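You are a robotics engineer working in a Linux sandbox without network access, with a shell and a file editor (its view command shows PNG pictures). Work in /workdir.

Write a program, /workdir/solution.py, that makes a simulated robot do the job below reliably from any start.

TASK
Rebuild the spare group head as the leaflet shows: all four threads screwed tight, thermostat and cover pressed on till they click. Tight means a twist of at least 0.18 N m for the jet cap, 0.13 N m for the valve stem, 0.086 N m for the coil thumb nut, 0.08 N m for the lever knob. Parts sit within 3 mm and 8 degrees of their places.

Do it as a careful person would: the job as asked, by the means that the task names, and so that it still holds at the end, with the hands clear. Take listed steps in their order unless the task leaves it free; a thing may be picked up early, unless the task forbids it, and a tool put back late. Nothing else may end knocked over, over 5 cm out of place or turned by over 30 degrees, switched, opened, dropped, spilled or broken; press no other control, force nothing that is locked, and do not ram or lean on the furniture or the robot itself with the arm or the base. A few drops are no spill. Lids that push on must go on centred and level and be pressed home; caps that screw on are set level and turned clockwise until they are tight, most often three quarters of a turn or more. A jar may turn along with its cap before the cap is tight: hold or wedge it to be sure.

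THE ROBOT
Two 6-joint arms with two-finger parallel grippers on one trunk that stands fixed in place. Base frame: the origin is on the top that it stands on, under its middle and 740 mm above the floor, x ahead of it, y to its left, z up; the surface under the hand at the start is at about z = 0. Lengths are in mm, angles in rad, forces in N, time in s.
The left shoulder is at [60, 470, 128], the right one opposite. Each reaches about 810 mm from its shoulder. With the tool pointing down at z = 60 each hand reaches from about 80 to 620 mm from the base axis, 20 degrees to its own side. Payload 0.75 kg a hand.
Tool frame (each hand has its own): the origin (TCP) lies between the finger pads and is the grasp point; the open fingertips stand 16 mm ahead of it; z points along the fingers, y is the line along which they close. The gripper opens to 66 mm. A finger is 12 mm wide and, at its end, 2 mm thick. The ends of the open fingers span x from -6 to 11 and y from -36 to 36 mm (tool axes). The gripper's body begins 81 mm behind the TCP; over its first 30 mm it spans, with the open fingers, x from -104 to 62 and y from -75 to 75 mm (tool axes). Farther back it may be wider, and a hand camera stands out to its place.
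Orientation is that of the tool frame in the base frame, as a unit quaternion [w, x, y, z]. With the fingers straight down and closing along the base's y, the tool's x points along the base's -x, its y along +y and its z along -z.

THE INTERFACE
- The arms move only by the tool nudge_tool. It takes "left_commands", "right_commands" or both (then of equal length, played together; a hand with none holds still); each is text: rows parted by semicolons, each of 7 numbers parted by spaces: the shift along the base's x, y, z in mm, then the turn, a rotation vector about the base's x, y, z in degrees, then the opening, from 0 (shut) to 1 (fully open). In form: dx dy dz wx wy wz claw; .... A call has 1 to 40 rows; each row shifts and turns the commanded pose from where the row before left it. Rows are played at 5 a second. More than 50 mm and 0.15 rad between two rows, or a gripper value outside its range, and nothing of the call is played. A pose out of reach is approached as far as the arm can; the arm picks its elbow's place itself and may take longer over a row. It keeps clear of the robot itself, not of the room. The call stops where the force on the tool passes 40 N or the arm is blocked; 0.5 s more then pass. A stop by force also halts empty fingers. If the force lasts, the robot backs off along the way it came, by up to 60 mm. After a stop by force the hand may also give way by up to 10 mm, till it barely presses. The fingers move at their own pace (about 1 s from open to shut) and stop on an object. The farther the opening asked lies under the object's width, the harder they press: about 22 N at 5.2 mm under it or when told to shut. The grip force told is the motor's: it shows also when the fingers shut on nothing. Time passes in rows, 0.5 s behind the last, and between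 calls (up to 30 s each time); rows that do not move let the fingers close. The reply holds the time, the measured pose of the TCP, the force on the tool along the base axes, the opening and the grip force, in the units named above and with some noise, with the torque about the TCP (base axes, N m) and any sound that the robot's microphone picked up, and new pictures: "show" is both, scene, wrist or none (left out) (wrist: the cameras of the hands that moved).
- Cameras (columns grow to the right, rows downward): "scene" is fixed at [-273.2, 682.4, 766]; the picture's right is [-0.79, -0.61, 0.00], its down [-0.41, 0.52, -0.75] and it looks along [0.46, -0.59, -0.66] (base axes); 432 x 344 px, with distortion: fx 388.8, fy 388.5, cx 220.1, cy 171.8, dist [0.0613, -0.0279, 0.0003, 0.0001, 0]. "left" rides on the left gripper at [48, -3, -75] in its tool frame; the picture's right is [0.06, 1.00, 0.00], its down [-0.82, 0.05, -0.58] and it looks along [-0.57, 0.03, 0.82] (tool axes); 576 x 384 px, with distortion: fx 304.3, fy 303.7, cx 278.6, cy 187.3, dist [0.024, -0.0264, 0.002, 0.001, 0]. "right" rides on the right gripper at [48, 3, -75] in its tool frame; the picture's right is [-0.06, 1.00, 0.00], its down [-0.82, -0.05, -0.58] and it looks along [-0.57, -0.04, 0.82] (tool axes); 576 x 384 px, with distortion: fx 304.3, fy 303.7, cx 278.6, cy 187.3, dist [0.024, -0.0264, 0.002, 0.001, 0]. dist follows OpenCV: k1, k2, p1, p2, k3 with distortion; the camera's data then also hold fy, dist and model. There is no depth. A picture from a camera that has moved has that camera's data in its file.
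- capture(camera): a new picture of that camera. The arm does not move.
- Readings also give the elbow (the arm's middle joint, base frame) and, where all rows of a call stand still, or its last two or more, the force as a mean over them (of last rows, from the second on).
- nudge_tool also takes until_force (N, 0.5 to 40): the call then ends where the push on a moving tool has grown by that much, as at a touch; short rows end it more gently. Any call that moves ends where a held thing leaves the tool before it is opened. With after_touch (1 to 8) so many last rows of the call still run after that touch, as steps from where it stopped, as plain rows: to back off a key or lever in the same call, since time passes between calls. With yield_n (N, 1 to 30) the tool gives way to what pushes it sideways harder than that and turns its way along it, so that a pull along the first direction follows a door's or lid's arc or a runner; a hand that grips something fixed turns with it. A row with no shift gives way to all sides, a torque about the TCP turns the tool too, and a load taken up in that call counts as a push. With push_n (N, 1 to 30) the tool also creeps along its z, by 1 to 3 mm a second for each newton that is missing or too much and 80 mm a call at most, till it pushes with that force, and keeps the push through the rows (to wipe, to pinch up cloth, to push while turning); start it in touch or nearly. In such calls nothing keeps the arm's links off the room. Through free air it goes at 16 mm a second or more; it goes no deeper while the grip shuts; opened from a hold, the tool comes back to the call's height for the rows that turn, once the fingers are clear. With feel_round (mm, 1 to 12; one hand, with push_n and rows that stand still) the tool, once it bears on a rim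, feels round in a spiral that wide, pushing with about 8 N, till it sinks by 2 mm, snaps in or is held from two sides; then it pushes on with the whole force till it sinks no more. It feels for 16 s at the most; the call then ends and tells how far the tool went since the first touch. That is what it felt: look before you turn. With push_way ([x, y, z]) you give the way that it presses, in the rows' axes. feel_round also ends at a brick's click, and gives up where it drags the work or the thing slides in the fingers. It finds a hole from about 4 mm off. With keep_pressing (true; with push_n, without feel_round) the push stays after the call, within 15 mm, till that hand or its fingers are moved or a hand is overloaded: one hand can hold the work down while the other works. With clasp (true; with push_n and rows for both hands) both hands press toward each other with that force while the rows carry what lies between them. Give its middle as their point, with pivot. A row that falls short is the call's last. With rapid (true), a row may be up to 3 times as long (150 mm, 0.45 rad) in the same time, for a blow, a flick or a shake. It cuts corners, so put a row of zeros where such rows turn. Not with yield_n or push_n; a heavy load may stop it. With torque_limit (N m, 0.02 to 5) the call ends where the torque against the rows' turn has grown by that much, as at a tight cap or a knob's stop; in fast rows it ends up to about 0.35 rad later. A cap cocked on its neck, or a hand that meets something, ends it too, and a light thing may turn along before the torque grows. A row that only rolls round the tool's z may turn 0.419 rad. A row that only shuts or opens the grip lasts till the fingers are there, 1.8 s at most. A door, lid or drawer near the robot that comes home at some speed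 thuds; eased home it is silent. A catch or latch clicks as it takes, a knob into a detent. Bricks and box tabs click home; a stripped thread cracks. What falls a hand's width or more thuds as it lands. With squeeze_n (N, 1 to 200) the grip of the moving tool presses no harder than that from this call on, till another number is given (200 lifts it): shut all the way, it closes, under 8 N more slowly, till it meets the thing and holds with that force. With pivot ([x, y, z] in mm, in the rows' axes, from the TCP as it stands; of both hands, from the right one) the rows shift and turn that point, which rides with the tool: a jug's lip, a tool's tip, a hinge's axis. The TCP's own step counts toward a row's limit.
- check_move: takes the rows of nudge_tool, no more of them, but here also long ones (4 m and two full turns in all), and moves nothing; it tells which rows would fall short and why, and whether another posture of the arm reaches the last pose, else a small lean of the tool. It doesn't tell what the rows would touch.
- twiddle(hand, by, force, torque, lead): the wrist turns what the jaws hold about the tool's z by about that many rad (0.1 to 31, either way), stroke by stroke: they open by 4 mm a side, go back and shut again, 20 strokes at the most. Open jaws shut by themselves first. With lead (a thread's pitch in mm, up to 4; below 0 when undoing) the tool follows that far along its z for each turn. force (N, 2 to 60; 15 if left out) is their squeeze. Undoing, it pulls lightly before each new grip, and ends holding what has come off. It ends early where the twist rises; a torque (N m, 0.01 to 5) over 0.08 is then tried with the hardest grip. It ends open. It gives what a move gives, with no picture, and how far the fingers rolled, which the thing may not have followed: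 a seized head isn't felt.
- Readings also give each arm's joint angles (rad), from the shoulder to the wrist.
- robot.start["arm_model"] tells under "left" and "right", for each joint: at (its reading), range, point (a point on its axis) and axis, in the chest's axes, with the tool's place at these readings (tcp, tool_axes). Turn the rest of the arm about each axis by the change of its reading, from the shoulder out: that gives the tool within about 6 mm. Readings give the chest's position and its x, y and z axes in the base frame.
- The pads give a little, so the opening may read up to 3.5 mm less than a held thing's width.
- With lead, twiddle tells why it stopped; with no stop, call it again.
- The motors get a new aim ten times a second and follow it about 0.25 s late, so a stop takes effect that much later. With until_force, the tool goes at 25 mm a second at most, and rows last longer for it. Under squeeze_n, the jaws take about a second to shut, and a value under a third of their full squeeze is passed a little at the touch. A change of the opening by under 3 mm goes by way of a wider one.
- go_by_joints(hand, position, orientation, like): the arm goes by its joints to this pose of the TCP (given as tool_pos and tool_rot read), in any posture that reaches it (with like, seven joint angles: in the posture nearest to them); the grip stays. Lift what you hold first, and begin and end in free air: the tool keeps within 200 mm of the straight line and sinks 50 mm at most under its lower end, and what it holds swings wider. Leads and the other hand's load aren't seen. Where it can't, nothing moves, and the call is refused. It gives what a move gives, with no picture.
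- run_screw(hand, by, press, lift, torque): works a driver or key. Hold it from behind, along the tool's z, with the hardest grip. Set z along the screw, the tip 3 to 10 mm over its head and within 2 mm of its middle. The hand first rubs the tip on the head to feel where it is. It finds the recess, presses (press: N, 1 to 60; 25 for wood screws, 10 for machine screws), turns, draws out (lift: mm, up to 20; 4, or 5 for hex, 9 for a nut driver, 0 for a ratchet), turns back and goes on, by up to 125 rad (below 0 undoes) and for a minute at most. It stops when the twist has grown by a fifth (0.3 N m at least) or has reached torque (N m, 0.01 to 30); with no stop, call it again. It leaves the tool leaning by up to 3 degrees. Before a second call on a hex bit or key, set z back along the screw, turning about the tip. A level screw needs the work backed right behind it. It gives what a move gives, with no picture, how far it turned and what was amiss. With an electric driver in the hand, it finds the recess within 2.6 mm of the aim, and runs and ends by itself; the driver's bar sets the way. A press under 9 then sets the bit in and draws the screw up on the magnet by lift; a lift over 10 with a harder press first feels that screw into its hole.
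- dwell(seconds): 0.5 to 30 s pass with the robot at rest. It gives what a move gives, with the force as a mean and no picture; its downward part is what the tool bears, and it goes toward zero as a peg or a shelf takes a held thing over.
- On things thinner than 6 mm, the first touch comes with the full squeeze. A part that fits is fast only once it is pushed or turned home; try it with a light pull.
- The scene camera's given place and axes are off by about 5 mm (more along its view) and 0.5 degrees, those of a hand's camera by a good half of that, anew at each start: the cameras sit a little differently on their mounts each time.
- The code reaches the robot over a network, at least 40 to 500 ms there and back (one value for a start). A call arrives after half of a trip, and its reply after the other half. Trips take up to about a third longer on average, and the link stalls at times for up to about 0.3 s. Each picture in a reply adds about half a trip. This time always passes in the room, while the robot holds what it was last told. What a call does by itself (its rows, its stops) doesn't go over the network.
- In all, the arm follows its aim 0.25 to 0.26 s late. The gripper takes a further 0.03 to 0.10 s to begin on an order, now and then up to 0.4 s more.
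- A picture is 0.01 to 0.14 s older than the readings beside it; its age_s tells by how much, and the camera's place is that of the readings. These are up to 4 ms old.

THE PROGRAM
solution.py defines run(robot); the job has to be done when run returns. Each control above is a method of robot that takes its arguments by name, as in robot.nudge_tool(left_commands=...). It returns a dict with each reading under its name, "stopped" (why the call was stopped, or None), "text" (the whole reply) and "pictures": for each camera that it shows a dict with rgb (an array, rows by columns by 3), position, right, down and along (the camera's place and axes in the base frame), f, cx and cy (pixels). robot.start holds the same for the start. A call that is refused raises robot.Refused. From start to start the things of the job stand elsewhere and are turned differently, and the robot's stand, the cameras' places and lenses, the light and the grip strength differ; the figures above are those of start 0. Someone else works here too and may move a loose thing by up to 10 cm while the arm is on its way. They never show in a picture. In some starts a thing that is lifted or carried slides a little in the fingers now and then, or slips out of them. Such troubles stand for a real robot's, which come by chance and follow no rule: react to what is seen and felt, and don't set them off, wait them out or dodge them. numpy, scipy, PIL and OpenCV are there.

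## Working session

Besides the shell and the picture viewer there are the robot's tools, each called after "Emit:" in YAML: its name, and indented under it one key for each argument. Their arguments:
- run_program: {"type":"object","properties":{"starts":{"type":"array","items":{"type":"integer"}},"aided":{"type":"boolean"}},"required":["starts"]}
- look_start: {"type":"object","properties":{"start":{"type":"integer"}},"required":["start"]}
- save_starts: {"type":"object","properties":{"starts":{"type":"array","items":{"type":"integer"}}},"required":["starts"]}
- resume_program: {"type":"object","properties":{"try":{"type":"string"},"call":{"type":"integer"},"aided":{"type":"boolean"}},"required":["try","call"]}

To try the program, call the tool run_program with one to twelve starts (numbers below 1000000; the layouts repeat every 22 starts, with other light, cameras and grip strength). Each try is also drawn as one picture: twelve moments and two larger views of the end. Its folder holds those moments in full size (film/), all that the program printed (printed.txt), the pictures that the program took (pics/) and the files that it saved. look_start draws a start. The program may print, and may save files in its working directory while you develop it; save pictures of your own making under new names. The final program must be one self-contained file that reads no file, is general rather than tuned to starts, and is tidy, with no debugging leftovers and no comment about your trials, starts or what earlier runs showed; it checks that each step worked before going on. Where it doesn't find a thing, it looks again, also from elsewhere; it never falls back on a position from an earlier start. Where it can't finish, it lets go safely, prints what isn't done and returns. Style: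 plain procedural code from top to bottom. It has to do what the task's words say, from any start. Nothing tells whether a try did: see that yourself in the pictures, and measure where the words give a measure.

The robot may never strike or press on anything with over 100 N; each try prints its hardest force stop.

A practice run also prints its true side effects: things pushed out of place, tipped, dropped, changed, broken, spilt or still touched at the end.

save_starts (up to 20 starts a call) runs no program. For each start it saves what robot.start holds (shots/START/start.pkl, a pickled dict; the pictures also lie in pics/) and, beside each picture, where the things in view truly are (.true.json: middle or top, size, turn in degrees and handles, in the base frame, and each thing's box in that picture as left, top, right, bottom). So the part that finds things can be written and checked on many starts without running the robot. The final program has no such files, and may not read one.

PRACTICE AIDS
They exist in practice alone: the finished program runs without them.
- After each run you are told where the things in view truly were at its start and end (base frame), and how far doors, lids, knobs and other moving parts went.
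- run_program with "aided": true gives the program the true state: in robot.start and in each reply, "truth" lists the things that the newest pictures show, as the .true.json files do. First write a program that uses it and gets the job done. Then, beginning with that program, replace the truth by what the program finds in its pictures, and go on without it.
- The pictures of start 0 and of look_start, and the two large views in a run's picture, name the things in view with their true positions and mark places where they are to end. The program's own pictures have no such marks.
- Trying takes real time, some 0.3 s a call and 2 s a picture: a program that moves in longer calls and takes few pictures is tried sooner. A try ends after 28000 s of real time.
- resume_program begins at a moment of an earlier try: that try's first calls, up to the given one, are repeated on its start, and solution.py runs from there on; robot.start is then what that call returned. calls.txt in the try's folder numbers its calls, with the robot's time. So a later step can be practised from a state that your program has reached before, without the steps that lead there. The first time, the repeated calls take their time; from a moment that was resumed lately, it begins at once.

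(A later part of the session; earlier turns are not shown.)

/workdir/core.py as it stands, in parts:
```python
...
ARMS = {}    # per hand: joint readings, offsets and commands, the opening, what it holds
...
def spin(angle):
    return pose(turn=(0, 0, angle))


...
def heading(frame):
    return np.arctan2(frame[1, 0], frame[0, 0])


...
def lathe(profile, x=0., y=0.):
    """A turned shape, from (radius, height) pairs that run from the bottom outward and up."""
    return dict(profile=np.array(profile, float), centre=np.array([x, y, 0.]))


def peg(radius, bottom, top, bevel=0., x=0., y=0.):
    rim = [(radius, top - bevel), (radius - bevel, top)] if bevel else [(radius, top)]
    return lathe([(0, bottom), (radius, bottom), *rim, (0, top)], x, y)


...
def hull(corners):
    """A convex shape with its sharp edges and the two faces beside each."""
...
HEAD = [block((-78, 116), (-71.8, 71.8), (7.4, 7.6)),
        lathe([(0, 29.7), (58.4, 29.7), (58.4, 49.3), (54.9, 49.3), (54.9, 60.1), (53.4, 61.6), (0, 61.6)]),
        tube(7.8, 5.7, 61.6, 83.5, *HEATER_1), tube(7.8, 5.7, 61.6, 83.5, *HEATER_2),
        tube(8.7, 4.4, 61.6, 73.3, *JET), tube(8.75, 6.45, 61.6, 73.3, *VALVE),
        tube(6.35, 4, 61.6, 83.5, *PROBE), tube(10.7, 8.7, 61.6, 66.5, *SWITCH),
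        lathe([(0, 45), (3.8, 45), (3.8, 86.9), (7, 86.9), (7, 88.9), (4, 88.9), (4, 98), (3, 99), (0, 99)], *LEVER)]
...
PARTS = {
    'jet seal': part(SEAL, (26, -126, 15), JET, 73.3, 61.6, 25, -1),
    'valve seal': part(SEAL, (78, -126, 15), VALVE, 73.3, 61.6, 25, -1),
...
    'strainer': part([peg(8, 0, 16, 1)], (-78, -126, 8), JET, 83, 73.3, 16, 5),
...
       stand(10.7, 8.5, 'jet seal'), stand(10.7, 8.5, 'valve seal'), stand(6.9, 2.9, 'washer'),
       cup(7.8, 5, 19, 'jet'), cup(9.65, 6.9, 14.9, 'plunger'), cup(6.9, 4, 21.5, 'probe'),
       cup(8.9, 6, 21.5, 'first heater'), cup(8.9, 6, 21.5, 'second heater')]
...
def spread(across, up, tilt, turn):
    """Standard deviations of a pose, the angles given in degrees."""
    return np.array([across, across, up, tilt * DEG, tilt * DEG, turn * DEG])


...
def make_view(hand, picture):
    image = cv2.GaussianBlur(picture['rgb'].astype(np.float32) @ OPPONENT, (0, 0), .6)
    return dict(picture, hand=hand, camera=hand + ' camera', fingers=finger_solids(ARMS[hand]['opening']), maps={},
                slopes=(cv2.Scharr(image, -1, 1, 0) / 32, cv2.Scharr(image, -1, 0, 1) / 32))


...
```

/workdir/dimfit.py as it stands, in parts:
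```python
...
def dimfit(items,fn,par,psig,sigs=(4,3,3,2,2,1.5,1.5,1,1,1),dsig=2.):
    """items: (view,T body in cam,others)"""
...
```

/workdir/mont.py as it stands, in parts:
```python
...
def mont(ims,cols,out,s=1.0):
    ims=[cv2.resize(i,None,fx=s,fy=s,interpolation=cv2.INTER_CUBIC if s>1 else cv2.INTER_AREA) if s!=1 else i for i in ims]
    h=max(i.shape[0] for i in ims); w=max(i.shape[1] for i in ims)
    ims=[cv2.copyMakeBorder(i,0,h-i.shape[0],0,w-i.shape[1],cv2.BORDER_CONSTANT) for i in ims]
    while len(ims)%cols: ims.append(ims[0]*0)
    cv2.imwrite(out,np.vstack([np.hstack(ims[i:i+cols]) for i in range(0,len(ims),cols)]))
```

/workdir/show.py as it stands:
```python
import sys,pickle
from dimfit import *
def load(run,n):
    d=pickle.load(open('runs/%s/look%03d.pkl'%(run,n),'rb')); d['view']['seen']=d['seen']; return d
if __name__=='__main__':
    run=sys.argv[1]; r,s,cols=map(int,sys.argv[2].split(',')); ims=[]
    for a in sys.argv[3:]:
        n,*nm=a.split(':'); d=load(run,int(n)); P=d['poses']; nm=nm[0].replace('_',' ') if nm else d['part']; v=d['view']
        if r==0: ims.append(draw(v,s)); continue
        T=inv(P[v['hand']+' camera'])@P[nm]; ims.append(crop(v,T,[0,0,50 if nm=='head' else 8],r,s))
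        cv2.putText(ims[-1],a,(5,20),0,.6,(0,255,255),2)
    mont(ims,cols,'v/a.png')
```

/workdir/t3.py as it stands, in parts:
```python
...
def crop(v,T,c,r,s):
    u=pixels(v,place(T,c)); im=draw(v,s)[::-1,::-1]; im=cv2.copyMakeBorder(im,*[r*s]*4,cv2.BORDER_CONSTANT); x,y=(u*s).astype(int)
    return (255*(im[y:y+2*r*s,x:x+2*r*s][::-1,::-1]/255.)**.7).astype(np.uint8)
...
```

```bash
cd /workdir
cat > df2.py <<'E'
from show import *
def items(run,specs,level=False):
    out=[]
    for n,nm in specs:
        d=load(run,n); P=d['poses']; v=d['view']; h=v['hand']; v2=None
        ARMS[h]=dict(opening=d['opening']); v=make_view(h,v); C=inv(P[h+' camera'])
        sh=lambda m: HEAD if m=='head' else MAT if m=='mat' else PARTS[m]['shapes']
        T=P[nm].copy()
        if level: T[:3,:3]=spin(heading(T))[:3,:3]
        out.append((v,C@T,[(C@P[h],v['fingers'])]+[(C@P[m],sh(m)) for m in d['names'] if m!=nm and (m in('head','mat') or norm(P[m][:3,3]-T[:3,3])<80)]))
    return out
if __name__=='__main__':
    A=items('008_start0',[(7,'jet seal'),(7,'valve seal'),(12,'valve seal'),(13,'valve seal'),(6,'head')][:4]+[(17,'jet seal'),(21,'jet seal'),(26,'jet seal'),(26,'valve seal')][1:],True)
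    for v,T,o in A[4:]: pass
    f=lambda p:[lathe([(p['i'],p['c']),(p['i']+p['c'],0),(p['R']-p['b'],0),(p['R'],p['b']),(p['R'],4-p['b']),(p['R']-p['b'],4),(p['i']+p['c'],4),(p['i'],4-p['c']),(p['i'],p['c'])])]
    p,x=dimfit(A,f,dict(R=12.8,i=9.2,b=.8,c=.8),spread(.5,.5,.2,.1),(2,1.5,1.5,1,1,1,1)); print(x*[1,1,1,57,57,57])
    B=items('008_start0',[(n,'jet') for n in (17,18,19,20,21,26)],True)
    p,x=dimfit(B,lambda p:[peg(p['s'],0,p['z0']),hull([(r*np.sin(a),r*np.cos(a),z) for a in np.arange(6)*np.pi/3 for r,z in((p['r'],p['z0']),(p['r'],p['z1']))])],dict(r=6,z0=11,z1=20.3,s=3.7),spread(.5,.5,.3,3),(3,2,1.5,1,1,1)); print(x*[1,1,1,57,57,57])
    mont([crop(v,T,[0,0,2],50,5) for v,T,_ in (A[0],A[3],A[4])]+[crop(v,T,[0,0,12],50,5) for v,T,_ in (B[0],B[1],B[4])],3,'v/a.png')
E
OPENBLAS_NUM_THREADS=1 python3 df2.py
```

```text
{'R': 12.77, 'i': 9.65, 'b': 0.07, 'c': 0.12} [0.03 0.04 0.04 0.05] [0.81 0.81 0.8  0.58 0.7  0.7 ]
[[-0.38 -0.01  0.2   0.02 -0.02 -0.  ]
 [-0.14 -0.02 -0.43 -0.02  0.06  0.  ]
 [-0.45  0.22  0.33 -0.01  0.02 -0.  ]
 [ 0.07 -0.05 -0.53  0.01  0.07  0.  ]
 [-0.09  0.14 -0.28  0.01 -0.09  0.  ]
 [ 0.06  0.05 -0.23 -0.   -0.06  0.  ]
 [ 0.    0.    0.    0.    0.    0.  ]]
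{'r': 6.0, 'z0': 10.32, 'z1': 19.36, 's': 4.18} [0.04 0.48 0.4  0.13] [0.78 0.38 0.48 0.58 0.42]
[[ 0.18 -0.19  0.19 -0.01  0.01 -0.16]
 [ 0.29 -0.28 -0.16 -0.02 -0.13  0.02]
 [ 0.4   0.14  0.38  0.02  0.1   1.79]
 [ 0.33  0.03  0.09  0.02  0.06  0.34]
 [ 0.43 -0.11  0.05  0.01  0.07  1.1 ]
 [ 0.    0.    0.    0.    0.    0.  ]]
```

View /workdir/v/a.png

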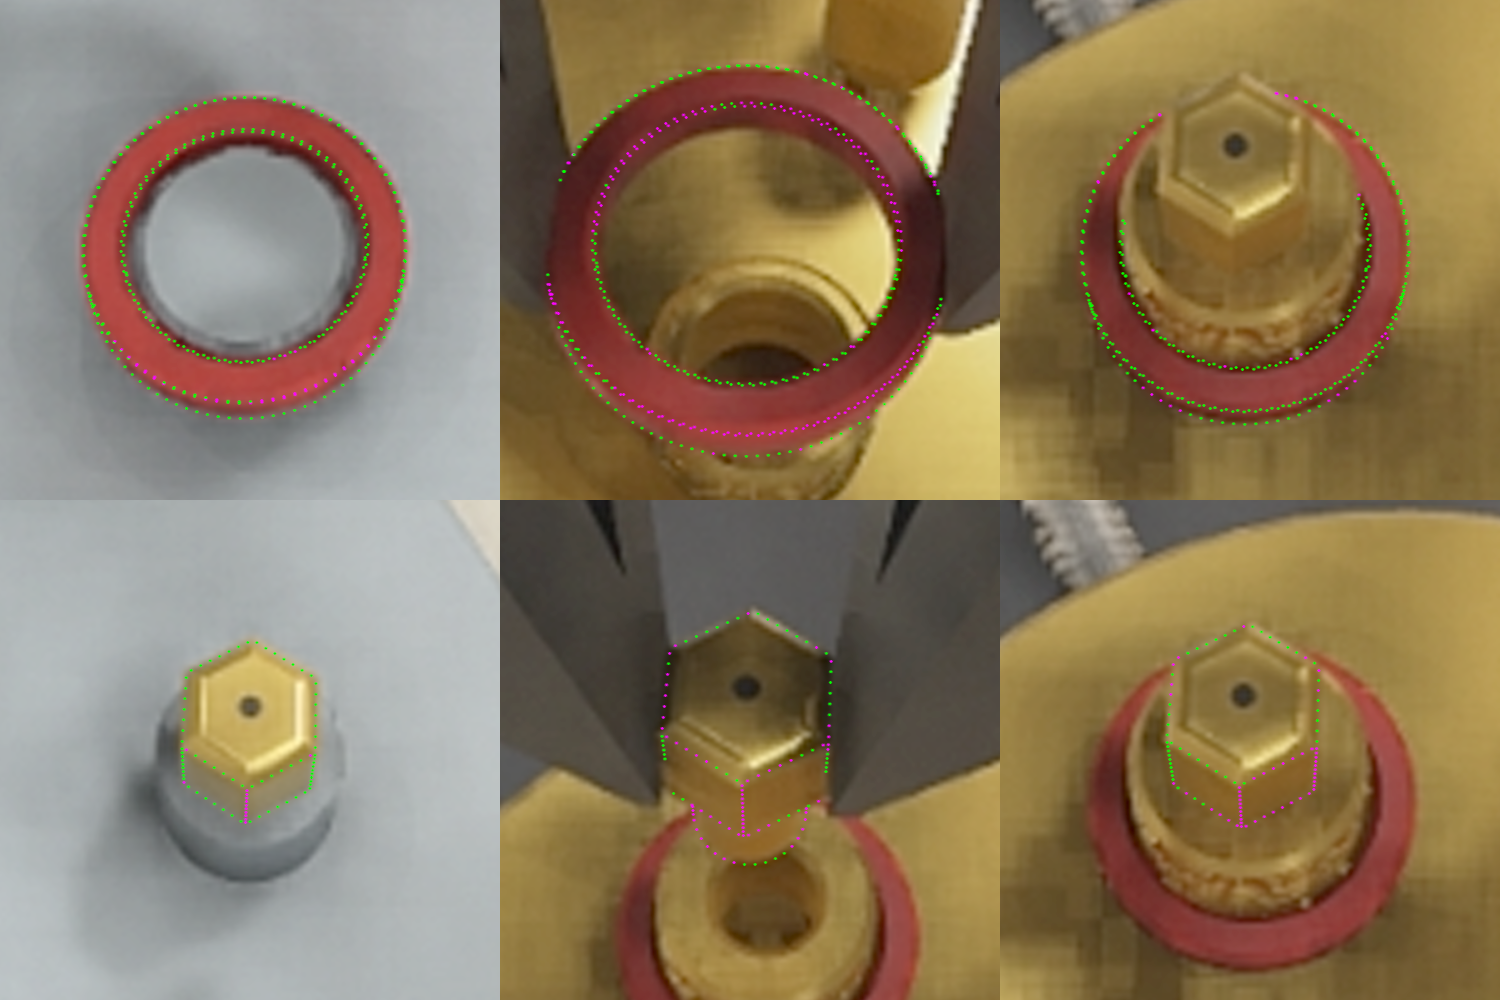

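```bash
cd /workdir; ls; wc -l src/*; cat mk.sh
```

```text
__pycache__
ba0.py
calls.py
core.py
df2.py
dimfit.py
fake.py
ffit.py
ffit2.py
geo.py
head_fit.pkl
kfit.py
kin0.py
lib0.py
mat_fit.pkl
meas.py
mhead.py
mhead2.py
mk.sh
mmat.py
mont.py
pics
plot.py
runs
shots
show.py
solution.py
src
start0
t1.py
t2.py
t3.py
v
vis0.py
  172 src/a_head.py
  119 src/b_things.py
  122 src/c_filter.py
  179 src/d_vision.py
   70 src/dev.py
  161 src/e_motion.py
  131 src/f_job.py
  954 total
#!/bin/bash
# usage: mk.sh [final]   (dev script is read from stdin)
cd /workdir
cat src/[a-z]_*.py > core.py
if [ "$1" = final ]; then cp core.py solution.py; else cat core.py src/dev.py - > solution.py; fi
python3 -m py_compile solution.py && wc -l core.py
```

```bash
cd /workdir; cat src/a_head.py src/b_things.py
```

```text
"""Rebuilds the spare group head with two arms and their hand cameras.

Every thing is known by its shape. The outlines are fitted to the pictures, and one Kalman filter
keeps the poses of the things together with the errors of the arms' joints and camera mounts.
Lengths are in mm and angles in rad; a pose is a 4 x 4 matrix.
"""
import copy
import itertools

import cv2
import numpy as np
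from numpy.linalg import inv, norm
from scipy.spatial import ConvexHull
from scipy.spatial.transform import Rotation

HANDS = ('left', 'right')
DEG = np.pi / 180
STATE = {}   # the robot, its last reply, the filter's covariance
ARMS = {}    # per hand: joint readings, offsets and commands, the opening, what it holds
BODIES = {}  # per name: shapes, parent, pose in the parent, place in the filter


# ---------------------------------------------------------------- poses

def skew(v):
    return np.array([[0, -v[2], v[1]], [v[2], 0, -v[0]], [-v[1], v[0], 0.]])


def pose(position=(0, 0, 0), turn=(0, 0, 0)):
    """The pose at a position, turned by a rotation vector."""
    result = np.eye(4)
    result[:3, :3] = cv2.Rodrigues(np.array(turn, float))[0]
    result[:3, 3] = position
    return result


def rise(height):
    return pose((0, 0, height))


def spin(angle):
    return pose(turn=(0, 0, angle))


def difference(goal, start):
    """The shift and the rotation vector, in the outer frame, from one pose to another."""
    turn = Rotation.from_matrix(goal[:3, :3] @ start[:3, :3].T).as_rotvec()
    return np.r_[goal[:3, 3] - start[:3, 3], turn]


def between(start, goal, share):
    step = share * difference(goal, start)
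    result = pose(turn=step[3:]) @ start
    result[:3, 3] = start[:3, 3] + step[:3]
    return result


def place(frame, points):
    return np.asarray(points, float) @ frame[:3, :3].T + frame[:3, 3]


def adjoint(frame):
    """Takes a small motion from a frame's own axes to the outer frame."""
    result = np.kron(np.eye(2), frame[:3, :3])
    result[:3, 3:] = skew(frame[:3, 3]) @ frame[:3, :3]
    return result


def heading(frame):
    return np.arctan2(frame[1, 0], frame[0, 0])


# ---------------------------------------------------------------- shapes

def lathe(profile, x=0., y=0.):
    """A turned shape, from (radius, height) pairs that run from the bottom outward and up."""
    return dict(profile=np.array(profile, float), centre=np.array([x, y, 0.]))


def peg(radius, bottom, top, bevel=0., x=0., y=0.):
    rim = [(radius, top - bevel), (radius - bevel, top)] if bevel else [(radius, top)]
    return lathe([(0, bottom), (radius, bottom), *rim, (0, top)], x, y)


def tube(outer, inner, bottom, top, x=0., y=0.):
    return lathe([(inner, bottom), (outer, bottom), (outer, top), (inner, top), (inner, bottom)], x, y)


def hull(corners):
    """A convex shape with its sharp edges and the two faces beside each."""
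    solid = ConvexHull(corners)
    normals = solid.equations[:, :3]
    edges = [(*np.delete(triangle, k), face, other)
             for face, triangle in enumerate(solid.simplices) for k, other in enumerate(solid.neighbors[face])
             if other > face and normals[face] @ normals[other] < .999]
    return dict(corners=solid.points, planes=solid.equations, edges=edges)


def block(*spans):
    return hull(list(itertools.product(*spans)))


def outline(shape, eye, step):
    """Points on the edges that a shape shows to an eye: rows of point, tangent and weight."""
    rows = [np.zeros((0, 7))]

    def line(start, end, weight):
        length = norm(end - start)
        count = min(60, int(length / step) + 1)
        share = (np.arange(count)[:, None] + .5) / count
        rows.append(np.c_[start + share * (end - start), np.tile([*(end - start) / length, weight], (count, 1))])

    if 'lines' in shape:
        for start, end in shape['lines']:
            line(start, end, 1)
    elif 'planes' in shape:
        front = shape['planes'] @ [*eye, 1] > 0
        for i, j, a, b in shape['edges']:
            if front[a] or front[b]:
                line(shape['corners'][i], shape['corners'][j], .4 if front[a] and front[b] else 1)
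    else:
        profile, centre = shape['profile'], shape['centre']
        x, y, z = eye - centre
        reach, bearing = np.hypot(x, y), np.arctan2(y, x)
        run = np.diff(profile, axis=0)
        normal = np.c_[run[:, 1], -run[:, 0]] / norm(run, axis=1)[:, None]
        level = normal[:, 1] * z - (normal * profile[:-1]).sum(1)
        for i in range(1, len(run)):
            radius, height = profile[i]
            angle = np.linspace(0, 2 * np.pi, int(np.clip(2 * np.pi * radius / step, 8, 150)), endpoint=False)
            a, b = (normal[k, 0] * reach * np.cos(angle - bearing) + level[k] > 0 for k in (i - 1, i))
            convex, sharp = run[i] @ normal[i - 1] < 0, normal[i] @ normal[i - 1] < .75
            weight = np.where(a & b, .4 * sharp, 1. * (a ^ b) * convex)
            cos, sin, zero = np.cos(angle), np.sin(angle), 0 * angle
            rows.append(np.c_[centre + np.c_[radius * cos, radius * sin, zero + height],
                              -sin, cos, zero, weight][weight > 0])
        for i in np.flatnonzero((abs(level) < abs(normal[:, 0]) * reach) & (norm(run, axis=1) > .7 * step)):
            for angle in bearing + np.array([-1, 1]) * np.arccos(-level[i] / normal[i, 0] / reach):
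                line(*(centre + [r * np.cos(angle), r * np.sin(angle), h] for r, h in profile[i:i + 2]), 1)
    return np.vstack(rows)


def hides(shape, eye, points, slack=.8):
    """Which of the points a shape hides from an eye."""
    result = np.zeros(len(points), bool)
    length = norm(eye - points, axis=1)
    way = (eye - points) / length[:, None]
    if 'planes' in shape:
        rate = way @ shape['planes'][:, :3].T
        reach = -(points @ shape['planes'][:, :3].T + shape['planes'][:, 3] + .03) / (rate + 1e-12)
        enter, leave = np.where(rate < 0, reach, slack).max(1), np.where(rate >= 0, reach, np.inf).min(1)
        return enter.clip(slack) < np.minimum(leave, length)
    if 'profile' in shape:
        profile, start = shape['profile'], points - shape['centre']
        flat, mixed = (way[:, :2] ** 2).sum(1), (start[:, :2] * way[:, :2]).sum(1)
        closest = (-mixed / (flat + 1e-12)).clip(0, length)
        near = norm(start[:, :2] + closest[:, None] * way[:, :2], axis=1) < profile[:, 0].max() + .1
        start, way, length = start[near], way[near], length[near, None]
        (r0, z0), (dr, dz) = profile[:-1].T, np.diff(profile, axis=0).T
        u, v = r0 * dz + dr * (start[:, 2:] - z0), dr * way[:, 2:]
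        a = dz ** 2 * flat[near, None] - v * v + 1e-12
        b = dz ** 2 * mixed[near, None] - u * v
        square = np.where(dz == 0, 0, b * b - a * (dz ** 2 * (start[:, :2] ** 2).sum(1)[:, None] - u * u))
        for sign in (-1, 1):
            t = (sign * np.sqrt(square.clip(0)) - b) / a
            r = np.hypot(start[:, :1] + t * way[:, :1], start[:, 1:2] + t * way[:, 1:2]) - r0
            share = (r * dr + (start[:, 2:] + t * way[:, 2:] - z0) * dz) / (dr * dr + dz * dz)
            result[near] |= ((square >= 0) & (t > slack) & (t < length) & (abs(share - .5) <= .5)
                             & (abs(r - share * dr) < .05)).any(1)
    return result


# ---------------------------------------------------------------- the things of the job

# The head's frame: origin on the table under the middle of the brass disc, x toward the lever.
JET, VALVE, LEVER = (29.2, 0), (-25.8, 0), (101.2, 0)
HEATER_1, HEATER_2, PROBE, SWITCH = (15.9, 37.9), (-15.9, 37.9), (-15.7, -38), (16, -38)
HEAD = [block((-78, 116), (-71.8, 71.8), (7.4, 7.6)),
        lathe([(0, 29.7), (58.4, 29.7), (58.4, 49.3), (54.9, 49.3), (54.9, 60.1), (53.4, 61.6), (0, 61.6)]),
        tube(7.8, 5.7, 61.6, 83.5, *HEATER_1), tube(7.8, 5.7, 61.6, 83.5, *HEATER_2),
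        tube(8.7, 4.4, 61.6, 73.3, *JET), tube(8.75, 6.45, 61.6, 73.3, *VALVE),
        tube(6.35, 4, 61.6, 83.5, *PROBE), tube(10.7, 8.7, 61.6, 66.5, *SWITCH),
        lathe([(0, 45), (3.8, 45), (3.8, 86.9), (7, 86.9), (7, 88.9), (4, 88.9), (4, 98), (3, 99), (0, 99)], *LEVER)]

# The mat's frame: origin on the table under the plunger's row and column, x toward the seal side.
MAT_TOP = 8.
SEAL = [lathe([(10.7 - 2.1 * np.cos(a), 2 - 2.1 * np.sin(a)) for a in np.linspace(0, 2 * np.pi, 13) + np.pi / 4])]
HEATER = [peg(5, 0, 21), peg(6.95, 21, 37)]


def part(shapes, slot, socket, mouth, seat, width, grip, **more):
    """slot: where it lies on the mat. mouth, seat: its foot's height in the head as it meets its socket and at
    home. width, grip: how wide it is where the fingertips take it, and how far that is above its foot."""
    return dict(shapes=shapes, slot=slot, socket=socket, mouth=mouth, seat=seat, width=width, grip=grip, **more)


PARTS = {
    'jet seal': part(SEAL, (26, -126, 15), JET, 73.3, 61.6, 25, -1),
    'valve seal': part(SEAL, (78, -126, 15), VALVE, 73.3, 61.6, 25, -1),
    'jet': part([peg(3.7, 0, 11), hull([(5.9 * np.sin(a), 5.9 * np.cos(a), z) for a in np.arange(6) * np.pi / 3
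                                         for z in (11, 20.4)])], (-26, -126, 8), JET, 73.3, 62.3, 10.4, 13, turns=(-90, -30, 30, 90)),
    'strainer': part([peg(8, 0, 16, 1)], (-78, -126, 8), JET, 83, 73.3, 16, 5),
    'jet cap': part([peg(13.3, 0, 30, 1.7)], (-78, -70, 8), JET, 89.3, 68, 26.6, 16, tight=.18),
    'plunger': part([peg(5.75, 0, 25), peg(2.55, 25, 32.5)], (-26, -70, 8), VALVE, 73.3, 61.6, 11.5, 15),
    'spring': part([tube(4.8, 3.7, 0, 13.2)], (26, -70, 8), VALVE, 94.5, 86.6, 9.6, 4),
    'valve stem': part([lathe([(0, 0), (13.25, 0), (13.25, 13.6), (8.2, 13.6), (8.2, 43.6), (3.85, 43.6),
                               (3.85, 58.8), (3.1, 59.5), (0, 59.5)])], (78, -70, 8), VALVE, 100, 68, 16.4, 28,
                       tight=.13),
    'first heater': part(HEATER, (-26, -14, 8), HEATER_1, 83.5, 62.5, 14, 24),
    'second heater': part(HEATER, (-78, -14, 8), HEATER_2, 83.5, 62.5, 14, 24),
    'thermostat': part([peg(7.85, 0, 20.3, 1.6)], (78, -14, 8), SWITCH, 66.5, 61.6, 15.8, 9, click=True),
    'probe': part([peg(3.3, 0, 21), peg(6.35, 21, 37.8)], (26, -14, 8), PROBE, 83.5, 62.5, 12.7, 24),
    'coil': part([block((-14.8, 14.8), (-14.8, 14.8), (0, 31.6)), lathe([(9.9, 31.7), (8.9, 31.7), (8.9, 31.3)])],
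                 (-68, 52, 8), VALVE, 110, 79.3, 30, 20, turns=(-90, 0, 90)),
    'washer': part([tube(10.45, 5, 0, 4)], (-5, 52, 15), VALVE, 125.5, 111.3, 21, -1),
    'thumb nut': part([tube(10.55, 4.6, 0, 10.5)], (55, 52, 8), VALVE, 125.5, 118, 21, 2, tight=.086),
    'jacket': part([tube(57.8, 56.3, 0, 80)], None, (0, 0), 61.6, 49.3, 2, 62),
    'lever knob': part([lathe([(0, 0), (10.55, 0), (10.6, 10.4), (12.65, 28.5), (11.7, 33.8), (6, 38), (0, 38)])],
                       (55, 122, 8), LEVER, 99, 91, 24, 20, tight=.08),
    'cover': part([lathe([(0, 0), (60, 0), (60.3, 17.5), (58, 19.8), (14.4, 19.8), (14.4, 32.5), (12.9, 34), (0, 34)])],
                  None, (0, 0), 129.3, 117, 29, 22, click=True),
}


def stand(radius, pin, name):
    return lathe([(0, 8), (radius, 8), (radius, 14.9), (pin, 14.9), (pin, 18.3), (0, 18.3)], *PARTS[name]['slot'][:2])


def cup(outer, inner, top, name):
    return tube(outer, inner, MAT_TOP, top, *PARTS[name]['slot'][:2])


MAT = [block((-104, 103.7), (-158.5, 160.2), (7.5, 7.7)),
       stand(10.7, 8.5, 'jet seal'), stand(10.7, 8.5, 'valve seal'), stand(6.9, 2.9, 'washer'),
       cup(7.8, 5, 19, 'jet'), cup(9.65, 6.9, 14.9, 'plunger'), cup(6.9, 4, 21.5, 'probe'),
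       cup(8.9, 6, 21.5, 'first heater'), cup(8.9, 6, 21.5, 'second heater')]

# ---------------------------------------------------------------- the robot

SHOULDER = dict(left=np.array([60, 470, 128.]), right=np.array([60, -470, 128.]))
LINKS = np.array([(0, 0, 0), (0, 0, 0), (59.5, 0, 300), (0, 0, 200), (0, 0, 100), (0, 0, 199.85)])
TIP = 16.                           # the fingertips' place along the tool's z
FULL_OPENING = 66.
DOWN = pose(turn=(0, np.pi, 0))     # fingers down, the camera looking along +x
FINGER = [(8.22, 1.58, TIP), (8.22, 0, TIP), (-1.67, 0, TIP), (-1.67, 1.58, TIP),
          (21.4, 30.2, -50), (21.4, 6.6, -50), (-25.8, 6.6, -50), (-25.8, 30.2, -50)]
KNUCKLE = list(itertools.product((-30, 26), (5, 50), (-80, -39)))


def both_fingers(points, opening):
    return [(np.array(points, float) + (0, opening / 2, 0)) * (1, side, 1) for side in (-1, 1)]


def finger_solids(opening):
    padded = [np.add(corner, margin) for corner in FINGER for margin in itertools.product((-.6, .6), repeat=3)]
    return [hull(points) for piece in (padded, KNUCKLE) for points in both_fingers(piece, opening)]


def finger_edges(opening):
    return [dict(lines=[(p[0], .6 * p[0] + .4 * p[4]), (p[1], p[2]), (p[2], .5 * p[2] + .5 * p[6])])
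            for p in both_fingers(FINGER, opening)]


def kinematics(hand, angles):
    """The tool's pose at these joint angles, and each joint's motion as a column (shift at the origin, turn)."""
    frame, columns = pose(SHOULDER[hand]), []
    for joint, (link, angle) in enumerate(zip(LINKS, angles)):
        axis = np.array([0, 1., 0] if joint in (1, 2, 4) else [0, 0, -1. if hand == 'left' else 1.])
        frame = frame @ pose(link, axis * angle)
        axis = frame[:3, :3] @ axis
        columns.append([*skew(frame[:3, 3]) @ axis, *axis])
    return frame, np.array(columns).T


def rates_at(columns, frame):
    """How each joint shifts and turns a frame that rides with the tool."""
    return adjoint(pose(-frame[:3, 3])) @ columns


def joint_angles(reply, hand):
    """The six joint readings, sharpened by the reading of the tool's pose."""
    angles = np.delete(np.array(reply[hand + '_joint angles'], float), 2)
    w, x, y, z = reply[hand + '_tool_rot']
    told = pose(reply[hand + '_tool_pos'], Rotation.from_quat([x, y, z, w]).as_rotvec())
    tool, columns = kinematics(hand, angles)
    weight = 1 / np.array([.12, .12, .12, .0008, .0008, .0008])
    rates = rates_at(columns, tool) * weight[:, None]
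    return angles + np.linalg.solve(rates.T @ rates + np.eye(6) / .0007 ** 2,
                                    rates.T @ (weight * difference(told, tool)))
```

```bash
cd /workdir; cat src/c_filter.py src/d_vision.py
```

```text
# ---------------------------------------------------------------- the filter

WOBBLE = np.array([.3, .3, .3, .12 * DEG, .12 * DEG, .12 * DEG])  # what fixed joint offsets leave unexplained


def spread(across, up, tilt, turn):
    """Standard deviations of a pose, the angles given in degrees."""
    return np.array([across, across, up, tilt * DEG, tilt * DEG, turn * DEG])


def add_unknowns(deviations):
    count = len(STATE['cov'])
    STATE['cov'] = np.pad(STATE['cov'], (0, 6))
    STATE['cov'][count:, count:] = np.diag(np.square(deviations))
    return slice(count, count + 6)


def add_body(name, shapes, parent, frame, deviations):
    BODIES[name] = dict(shapes=shapes, parent=parent, pose=frame, at=add_unknowns(deviations))


def where(name):
    """A body's pose in the base frame."""
    if name is None:
        return np.eye(4)
    if name in HANDS:
        return kinematics(name, ARMS[name]['angles'] + ARMS[name]['offsets'])[0] @ BODIES[name]['pose']
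    return where(BODIES[name]['parent']) @ BODIES[name]['pose']


def dependence(name):
    """How the filter's unknowns move a body in the base frame."""
    if name is None:
        return np.zeros((6, len(STATE['cov'])))
    result = dependence(BODIES[name]['parent'])
    result[:, BODIES[name]['at']] += adjoint(where(name))
    if name in HANDS:
        result[:, ARMS[name]['at']] += kinematics(name, ARMS[name]['angles'] + ARMS[name]['offsets'])[1]
    return result


def relative(name, other):
    """How the filter's unknowns move a body against another, in the first one's axes."""
    return adjoint(inv(where(name))) @ (dependence(name) - dependence(other))


def correct(change):
    for body in BODIES.values():
        body['pose'] = body['pose'] @ pose(*change[body['at']].reshape(2, 3))
    for arm in ARMS.values():
        arm['offsets'] = arm['offsets'] + change[arm['at']]


def attach(name, parent):
    """Lets a body ride with another parent from now on."""
    mapping = np.eye(len(STATE['cov']))
    mapping[BODIES[name]['at']] = relative(name, parent)
    STATE['cov'] = mapping @ STATE['cov'] @ mapping.T
    BODIES[name].update(pose=inv(where(parent)) @ where(name), parent=parent)


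def put(name, parent, frame, deviations):
    """Starts a body's estimate afresh."""
    at = BODIES[name]['at']
    STATE['cov'][at, :] = STATE['cov'][:, at] = 0
    STATE['cov'][at, at] = np.diag(np.square(deviations))
    BODIES[name].update(pose=frame, parent=parent)


def loosen(name, deviations, about=np.eye(4)):
    """Admits that a body may have moved; the deviations hold in a frame given in the body's own."""
    at, root = BODIES[name]['at'], adjoint(about) * deviations
    STATE['cov'][at, at] += root @ root.T


def measure(rows, errors, deviations):
    cov = STATE['cov']
    gain = cov @ rows.T @ inv(rows @ cov @ rows.T + np.diag(np.square(deviations)))
    STATE['cov'] = cov - gain @ rows @ cov
    correct(gain @ errors)


def snapshot():
    return (STATE['cov'].copy(), {name: copy.copy(body) for name, body in BODIES.items()},
            {hand: arm['offsets'] for hand, arm in ARMS.items()})


def restore(saved):
    STATE['cov'] = saved[0].copy()
    for name, body in saved[1].items():
        BODIES[name].update(body)
    for hand, offsets in saved[2].items():
        ARMS[hand]['offsets'] = offsets


def take_readings(reply):
    STATE['reply'] = reply
    for hand, arm in ARMS.items():
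        angles = joint_angles(reply, hand)
        kept = np.exp(-abs(angles - arm['angles']).sum() / .6)
        at = BODIES[hand]['at']
        STATE['cov'][at, :] *= kept
        STATE['cov'][:, at] *= kept
        loosen(hand, WOBBLE * np.sqrt(1 - kept ** 2))
        BODIES[hand]['pose'] = between(np.eye(4), BODIES[hand]['pose'], kept)
        arm.update(angles=angles, opening=reply[hand + '_grip_width'])


def begin(robot):
    STATE.update(robot=robot, reply=robot.start, cov=np.zeros((0, 0)), random=np.random.default_rng(0))
    BODIES.clear()
    for hand, side in zip(HANDS, (1, -1)):
        angles = joint_angles(robot.start, hand)
        ARMS[hand] = dict(angles=angles, command=angles, sag=np.zeros(6), offsets=np.zeros(6), claw=1.,
                          at=add_unknowns(np.full(6, 2 * DEG)), opening=robot.start[hand + '_grip_width'])
        add_body(hand, [], None, np.eye(4), WOBBLE)
        right, along = np.array([.0598 * side, .99821, 0]), np.array([-.5736, .03436 * side, .81841])
        mount = pose((47.6, -2.8 * side, -75.6))
        mount[:3, :3] = np.c_[right, np.cross(along, right), along]
        add_body(hand + ' camera', [], hand, mount, spread(2, 3.5, .25, .25))


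# ---------------------------------------------------------------- seeing

DIRECTIONS = 8      # edge directions told apart in a search
OPPONENT = np.array([(.33, .5, .3), (.4, -.5, .3), (.27, 0, -.6)], np.float32)  # brightness and two colour contrasts


def make_view(hand, picture):
    image = cv2.GaussianBlur(picture['rgb'].astype(np.float32) @ OPPONENT, (0, 0), .6)
    return dict(picture, hand=hand, camera=hand + ' camera', fingers=finger_solids(ARMS[hand]['opening']), maps={},
                slopes=(cv2.Scharr(image, -1, 1, 0) / 32, cv2.Scharr(image, -1, 0, 1) / 32))


def pixels(view, points):
    """Where points in the camera's frame show in the picture."""
    depth = points[..., 2].clip(1)
    x, y = points[..., 0] / depth, points[..., 1] / depth
    k1, k2, p1, p2 = (float(k) for k in view['dist'][:4])
    square = np.minimum(x * x + y * y, 2)
    scale = 1 + square * (k1 + k2 * square)
    return np.stack([view['f'] * (x * scale + 2 * p1 * x * y + p2 * (square + 2 * x * x)) + view['cx'],
                     view['fy'] * (y * scale + 2 * p2 * x * y + p1 * (square + 2 * y * y)) + view['cy']], -1)


def in_picture(view, spots, margin):
    return ((spots > margin) & (spots < np.array(view['rgb'].shape[1::-1]) - 1 - margin)).all(-1)


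def visible_edges(view, names, spacing=3., screens=None):
    """The outline points of these bodies that the camera should see, as arrays over the points."""
    camera = where(view['camera'])
    eye, to_camera = camera[:3, 3], inv(camera)
    rows = [np.zeros((0, 9))]
    for index, name in enumerate(names):
        frame = where(name)
        step = spacing * max(90, norm(frame[:3, 3] - eye)) / view['f']
        for shape in BODIES[name]['shapes']:
            found = outline(shape, place(inv(frame), eye), step)
            rows.append(np.c_[place(frame, found[:, :3]), found[:, 3:6] @ frame[:3, :3].T, found[:, 6],
                              np.tile([index, len(rows)], (len(found), 1))])
    rows = np.vstack(rows)
    inside = place(to_camera, rows[:, :3])
    rows = rows[(inside[:, 2] > 30) & in_picture(view, pixels(view, inside), 4)]
    for name in names if screens is None else screens:
        to_body = inv(where(name))
        for shape in view['fingers'] if name == view['hand'] and name not in names else BODIES[name]['shapes']:
            rows = rows[~hides(shape, place(to_body, eye), place(to_body, rows[:, :3]))]
    points = rows[:, :3]
    spots = pixels(view, place(to_camera, points))
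    rates = np.stack([pixels(view, place(to_camera, points + step)) - spots for step in .01 * np.eye(3)], -1) / .01
    along = np.einsum('nij,nj->ni', rates, rows[:, 3:6])
    normals = np.c_[-along[:, 1], along[:, 0]] / (norm(along, axis=1)[:, None] + 1e-9)
    return dict(points=points, spots=spots, normals=normals, rates=rates, weight=rows[:, 6],
                body=rows[:, 7].astype(int), shape=rows[:, 8].astype(int))


def edges_across(view, spots, normals, reach):
    """The edges of the picture along each normal: their distances, and their strengths from 0 to 1."""
    distance = np.arange(-reach - .5, reach + .6, .5)
    path = spots[:, None] + distance[:, None] * normals[:, None]
    nx, ny = normals[:, None, :1], normals[:, None, 1:]
    beside = np.concatenate([-ny, nx], -1)
    dx, dy = (sum(cv2.remap(slope, (path + k * beside).astype(np.float32), None, cv2.INTER_CUBIC,
                            borderMode=cv2.BORDER_REPLICATE) for k in (-1, 0, 1)) / 3 for slope in view['slopes'])
    across, along = norm(dx * nx + dy * ny, axis=2), norm(dy * nx - dx * ny, axis=2)
    before, here, after = across[:, :-2], across[:, 1:-1], across[:, 2:]
    peak = (here > before) & (here >= after)
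    power = (here - 1.5 * along[:, 1:-1]).clip(0) ** 2
    return (distance[1:-1] + peak * .25 * (after - before) / np.maximum(2 * here - before - after, 1e-6),
            peak * power / (power + 9))


def edge_maps(view, blur):
    """Per direction, how strongly each pixel lies on an edge of that direction rather than in clutter."""
    maps = view['maps']
    if not maps:
        dx, dy = view['slopes']
        xx, xy, yy = (np.einsum('ijk,ijk->ij', a, b) for a, b in ((dx, dx), (dx, dy), (dy, dy)))
        across = [np.sqrt(abs(float(np.cos(a)) ** 2 * xx + float(np.sin(2 * a)) * xy + float(np.sin(a)) ** 2 * yy))
                  for a in np.arange(DIRECTIONS) * np.pi / DIRECTIONS]
        power = (np.array(across) - 2 * np.roll(across, DIRECTIONS // 2, axis=0)).clip(0) ** 2
        strength = power / (power + 12)
        maps[0] = strength - strength.mean(0)
    if blur not in maps:
        maps[blur] = np.array([cv2.GaussianBlur(layer, (0, 0), blur) for layer in maps[0]]) * np.hypot(1, blur / 1.5)
    return maps[blur]


def screens_of(view):
    return [view['hand']] + [name for name, body in BODIES.items() if body['shapes']]


def search(view, name, members):
    """The correction under which a body's outline, and that of its members, best lies on edges of the picture.

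    Poses are drawn from what the filter allows; the best are kept and varied on ever sharper edges."""
    random, rows, frame = STATE['random'], relative(name, view['camera']), where(name)
    cov = rows @ STATE['cov'] @ rows.T + 1e-12 * np.eye(6)
    seen = visible_edges(view, members, screens=screens_of(view))
    if len(seen['weight']) < 8:
        return np.zeros(len(STATE['cov']))
    picks = random.permutation(len(seen['weight']))[:250]
    points, weight = place(inv(frame), seen['points'][picks]), seen['weight'][picks]
    rates = seen['rates'][picks] @ frame[:3, :3]
    rates = np.concatenate([rates, np.cross(points[:, None], rates)], -1).reshape(-1, 6)
    sight = rates.T @ rates / len(points)
    sizes = np.sqrt(np.linalg.eigvals(cov @ sight).real.clip(0))
    if sizes.max() < 2:
        return np.zeros(len(STATE['cov']))
    normals = seen['normals'][picks]
    direction = np.arctan2(normals[:, 1], normals[:, 0])
    to_camera = inv(where(view['camera'])) @ frame
    blurs = [blur for blur in (6, 6, 3, 3) if blur < sizes.max()] + [1.5, 1.5]
    count = int(np.clip(40 * np.prod(np.maximum(1, sizes / blurs[0])), 300, 8000))
    poses = 1.3 * random.standard_normal((count, 6)) @ np.linalg.cholesky(cov).T
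    for blur in blurs:
        turns = to_camera[:3, :3] @ Rotation.from_rotvec(poses[:, 3:]).as_matrix()
        moved = (points @ turns.transpose(0, 2, 1) + place(to_camera, poses[:, :3])[:, None]).astype(np.float32)
        spots = pixels(view, moved)
        inside = in_picture(view, spots, 0)
        spots = np.where(inside[..., None], spots + .5, 0).astype(int)
        turned = direction + (poses[:, 3:] @ to_camera[2, :3])[:, None]
        layer = np.rint(turned * DIRECTIONS / np.pi).astype(int) % DIRECTIONS
        score = (edge_maps(view, blur)[layer, spots[..., 1], spots[..., 0]] * inside) @ weight / weight.sum()
        best = poses[np.argsort(.003 * ((poses @ inv(cov)) * poses).sum(1) - score)[:40]]
        jitter = np.linalg.cholesky(inv(4 * inv(cov) + 6 * sight / blur ** 2))
        poses = np.r_[best, np.repeat(best, 10, axis=0) + random.standard_normal((400, 6)) @ jitter.T]
    return STATE['cov'] @ rows.T @ inv(cov) @ best[0]


def fit(view, names, searches=(), screens=None):
    """Updates the filter with the outlines of these bodies.

    Returns for each how well its edges were found (0 to 1) and how many points of it were in view."""
    cov, total = STATE['cov'], np.zeros(len(STATE['cov']))
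    for name in searches:
        change = search(view, name, [n for n in names if name in (n, BODIES[n]['parent'])])
        correct(change)
        total += change
    for widths in ((3, 2.5, 2, 1.5), (1.5, 1.2, 1, 1)):
        seen = visible_edges(view, names, screens=screens or screens_of(view))
        if not len(seen['weight']):
            return {name: (0., 0) for name in names}
        distance, strength = edges_across(view, seen['spots'], seen['normals'], int(2.5 * widths[0] + 1))
        push = np.einsum('ni,nij->nj', seen['normals'], seen['rates'])
        push = np.c_[push, np.cross(seen['points'], push)]
        rates, camera = np.zeros((len(push), len(cov))), dependence(view['camera'])
        for index in np.unique(seen['body']):
            own = seen['body'] == index
            rates[own] = push[own] @ (dependence(names[index]) - camera)
        shared = .015 * np.bincount(seen['shape'])[seen['shape']]   # the points of one shape err together
        change = np.zeros(len(cov))
        for width in widths:
            belief = strength * np.exp(-.5 * ((distance - (rates @ change)[:, None]) / width) ** 2)
            support = belief.sum(1)
            weight = seen['weight'] * support / (support + .25) / ((.5 * width) ** 2 + shared)
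            shrink = np.eye(len(cov)) + cov @ (rates.T * weight) @ rates
            wanted = (belief * distance).sum(1) / (support + 1e-9)
            change = np.linalg.solve(shrink, cov @ (rates.T @ (weight * wanted)) - total)
        correct(change)
        total += change
        if abs(rates @ change).max() < .3:
            break
    cov = np.linalg.solve(shrink, cov)
    STATE['cov'] = (cov + cov.T) / 2
    view['seen'] = dict(seen, found=belief.max(1), spots=seen['spots'] + seen['normals'] * (rates @ change)[:, None])
    amount = np.bincount(seen['body'], seen['weight'], len(names))
    found = np.bincount(seen['body'], seen['weight'] * belief.max(1), len(names))
    return {name: (found[i] / (amount[i] + 1e-9), amount[i]) for i, name in enumerate(names)}


def calibrate_mount(hand):
    """Finds how the camera sits on its hand from the outline of the open fingers."""
    view = make_view(hand, STATE['reply']['pictures'][hand])
    BODIES[hand]['shapes'] = finger_edges(ARMS[hand]['opening'])
    quality = fit(view, [hand], [hand], screens=[hand])[hand][0]
    BODIES[hand]['shapes'] = []
    return quality > .6
```

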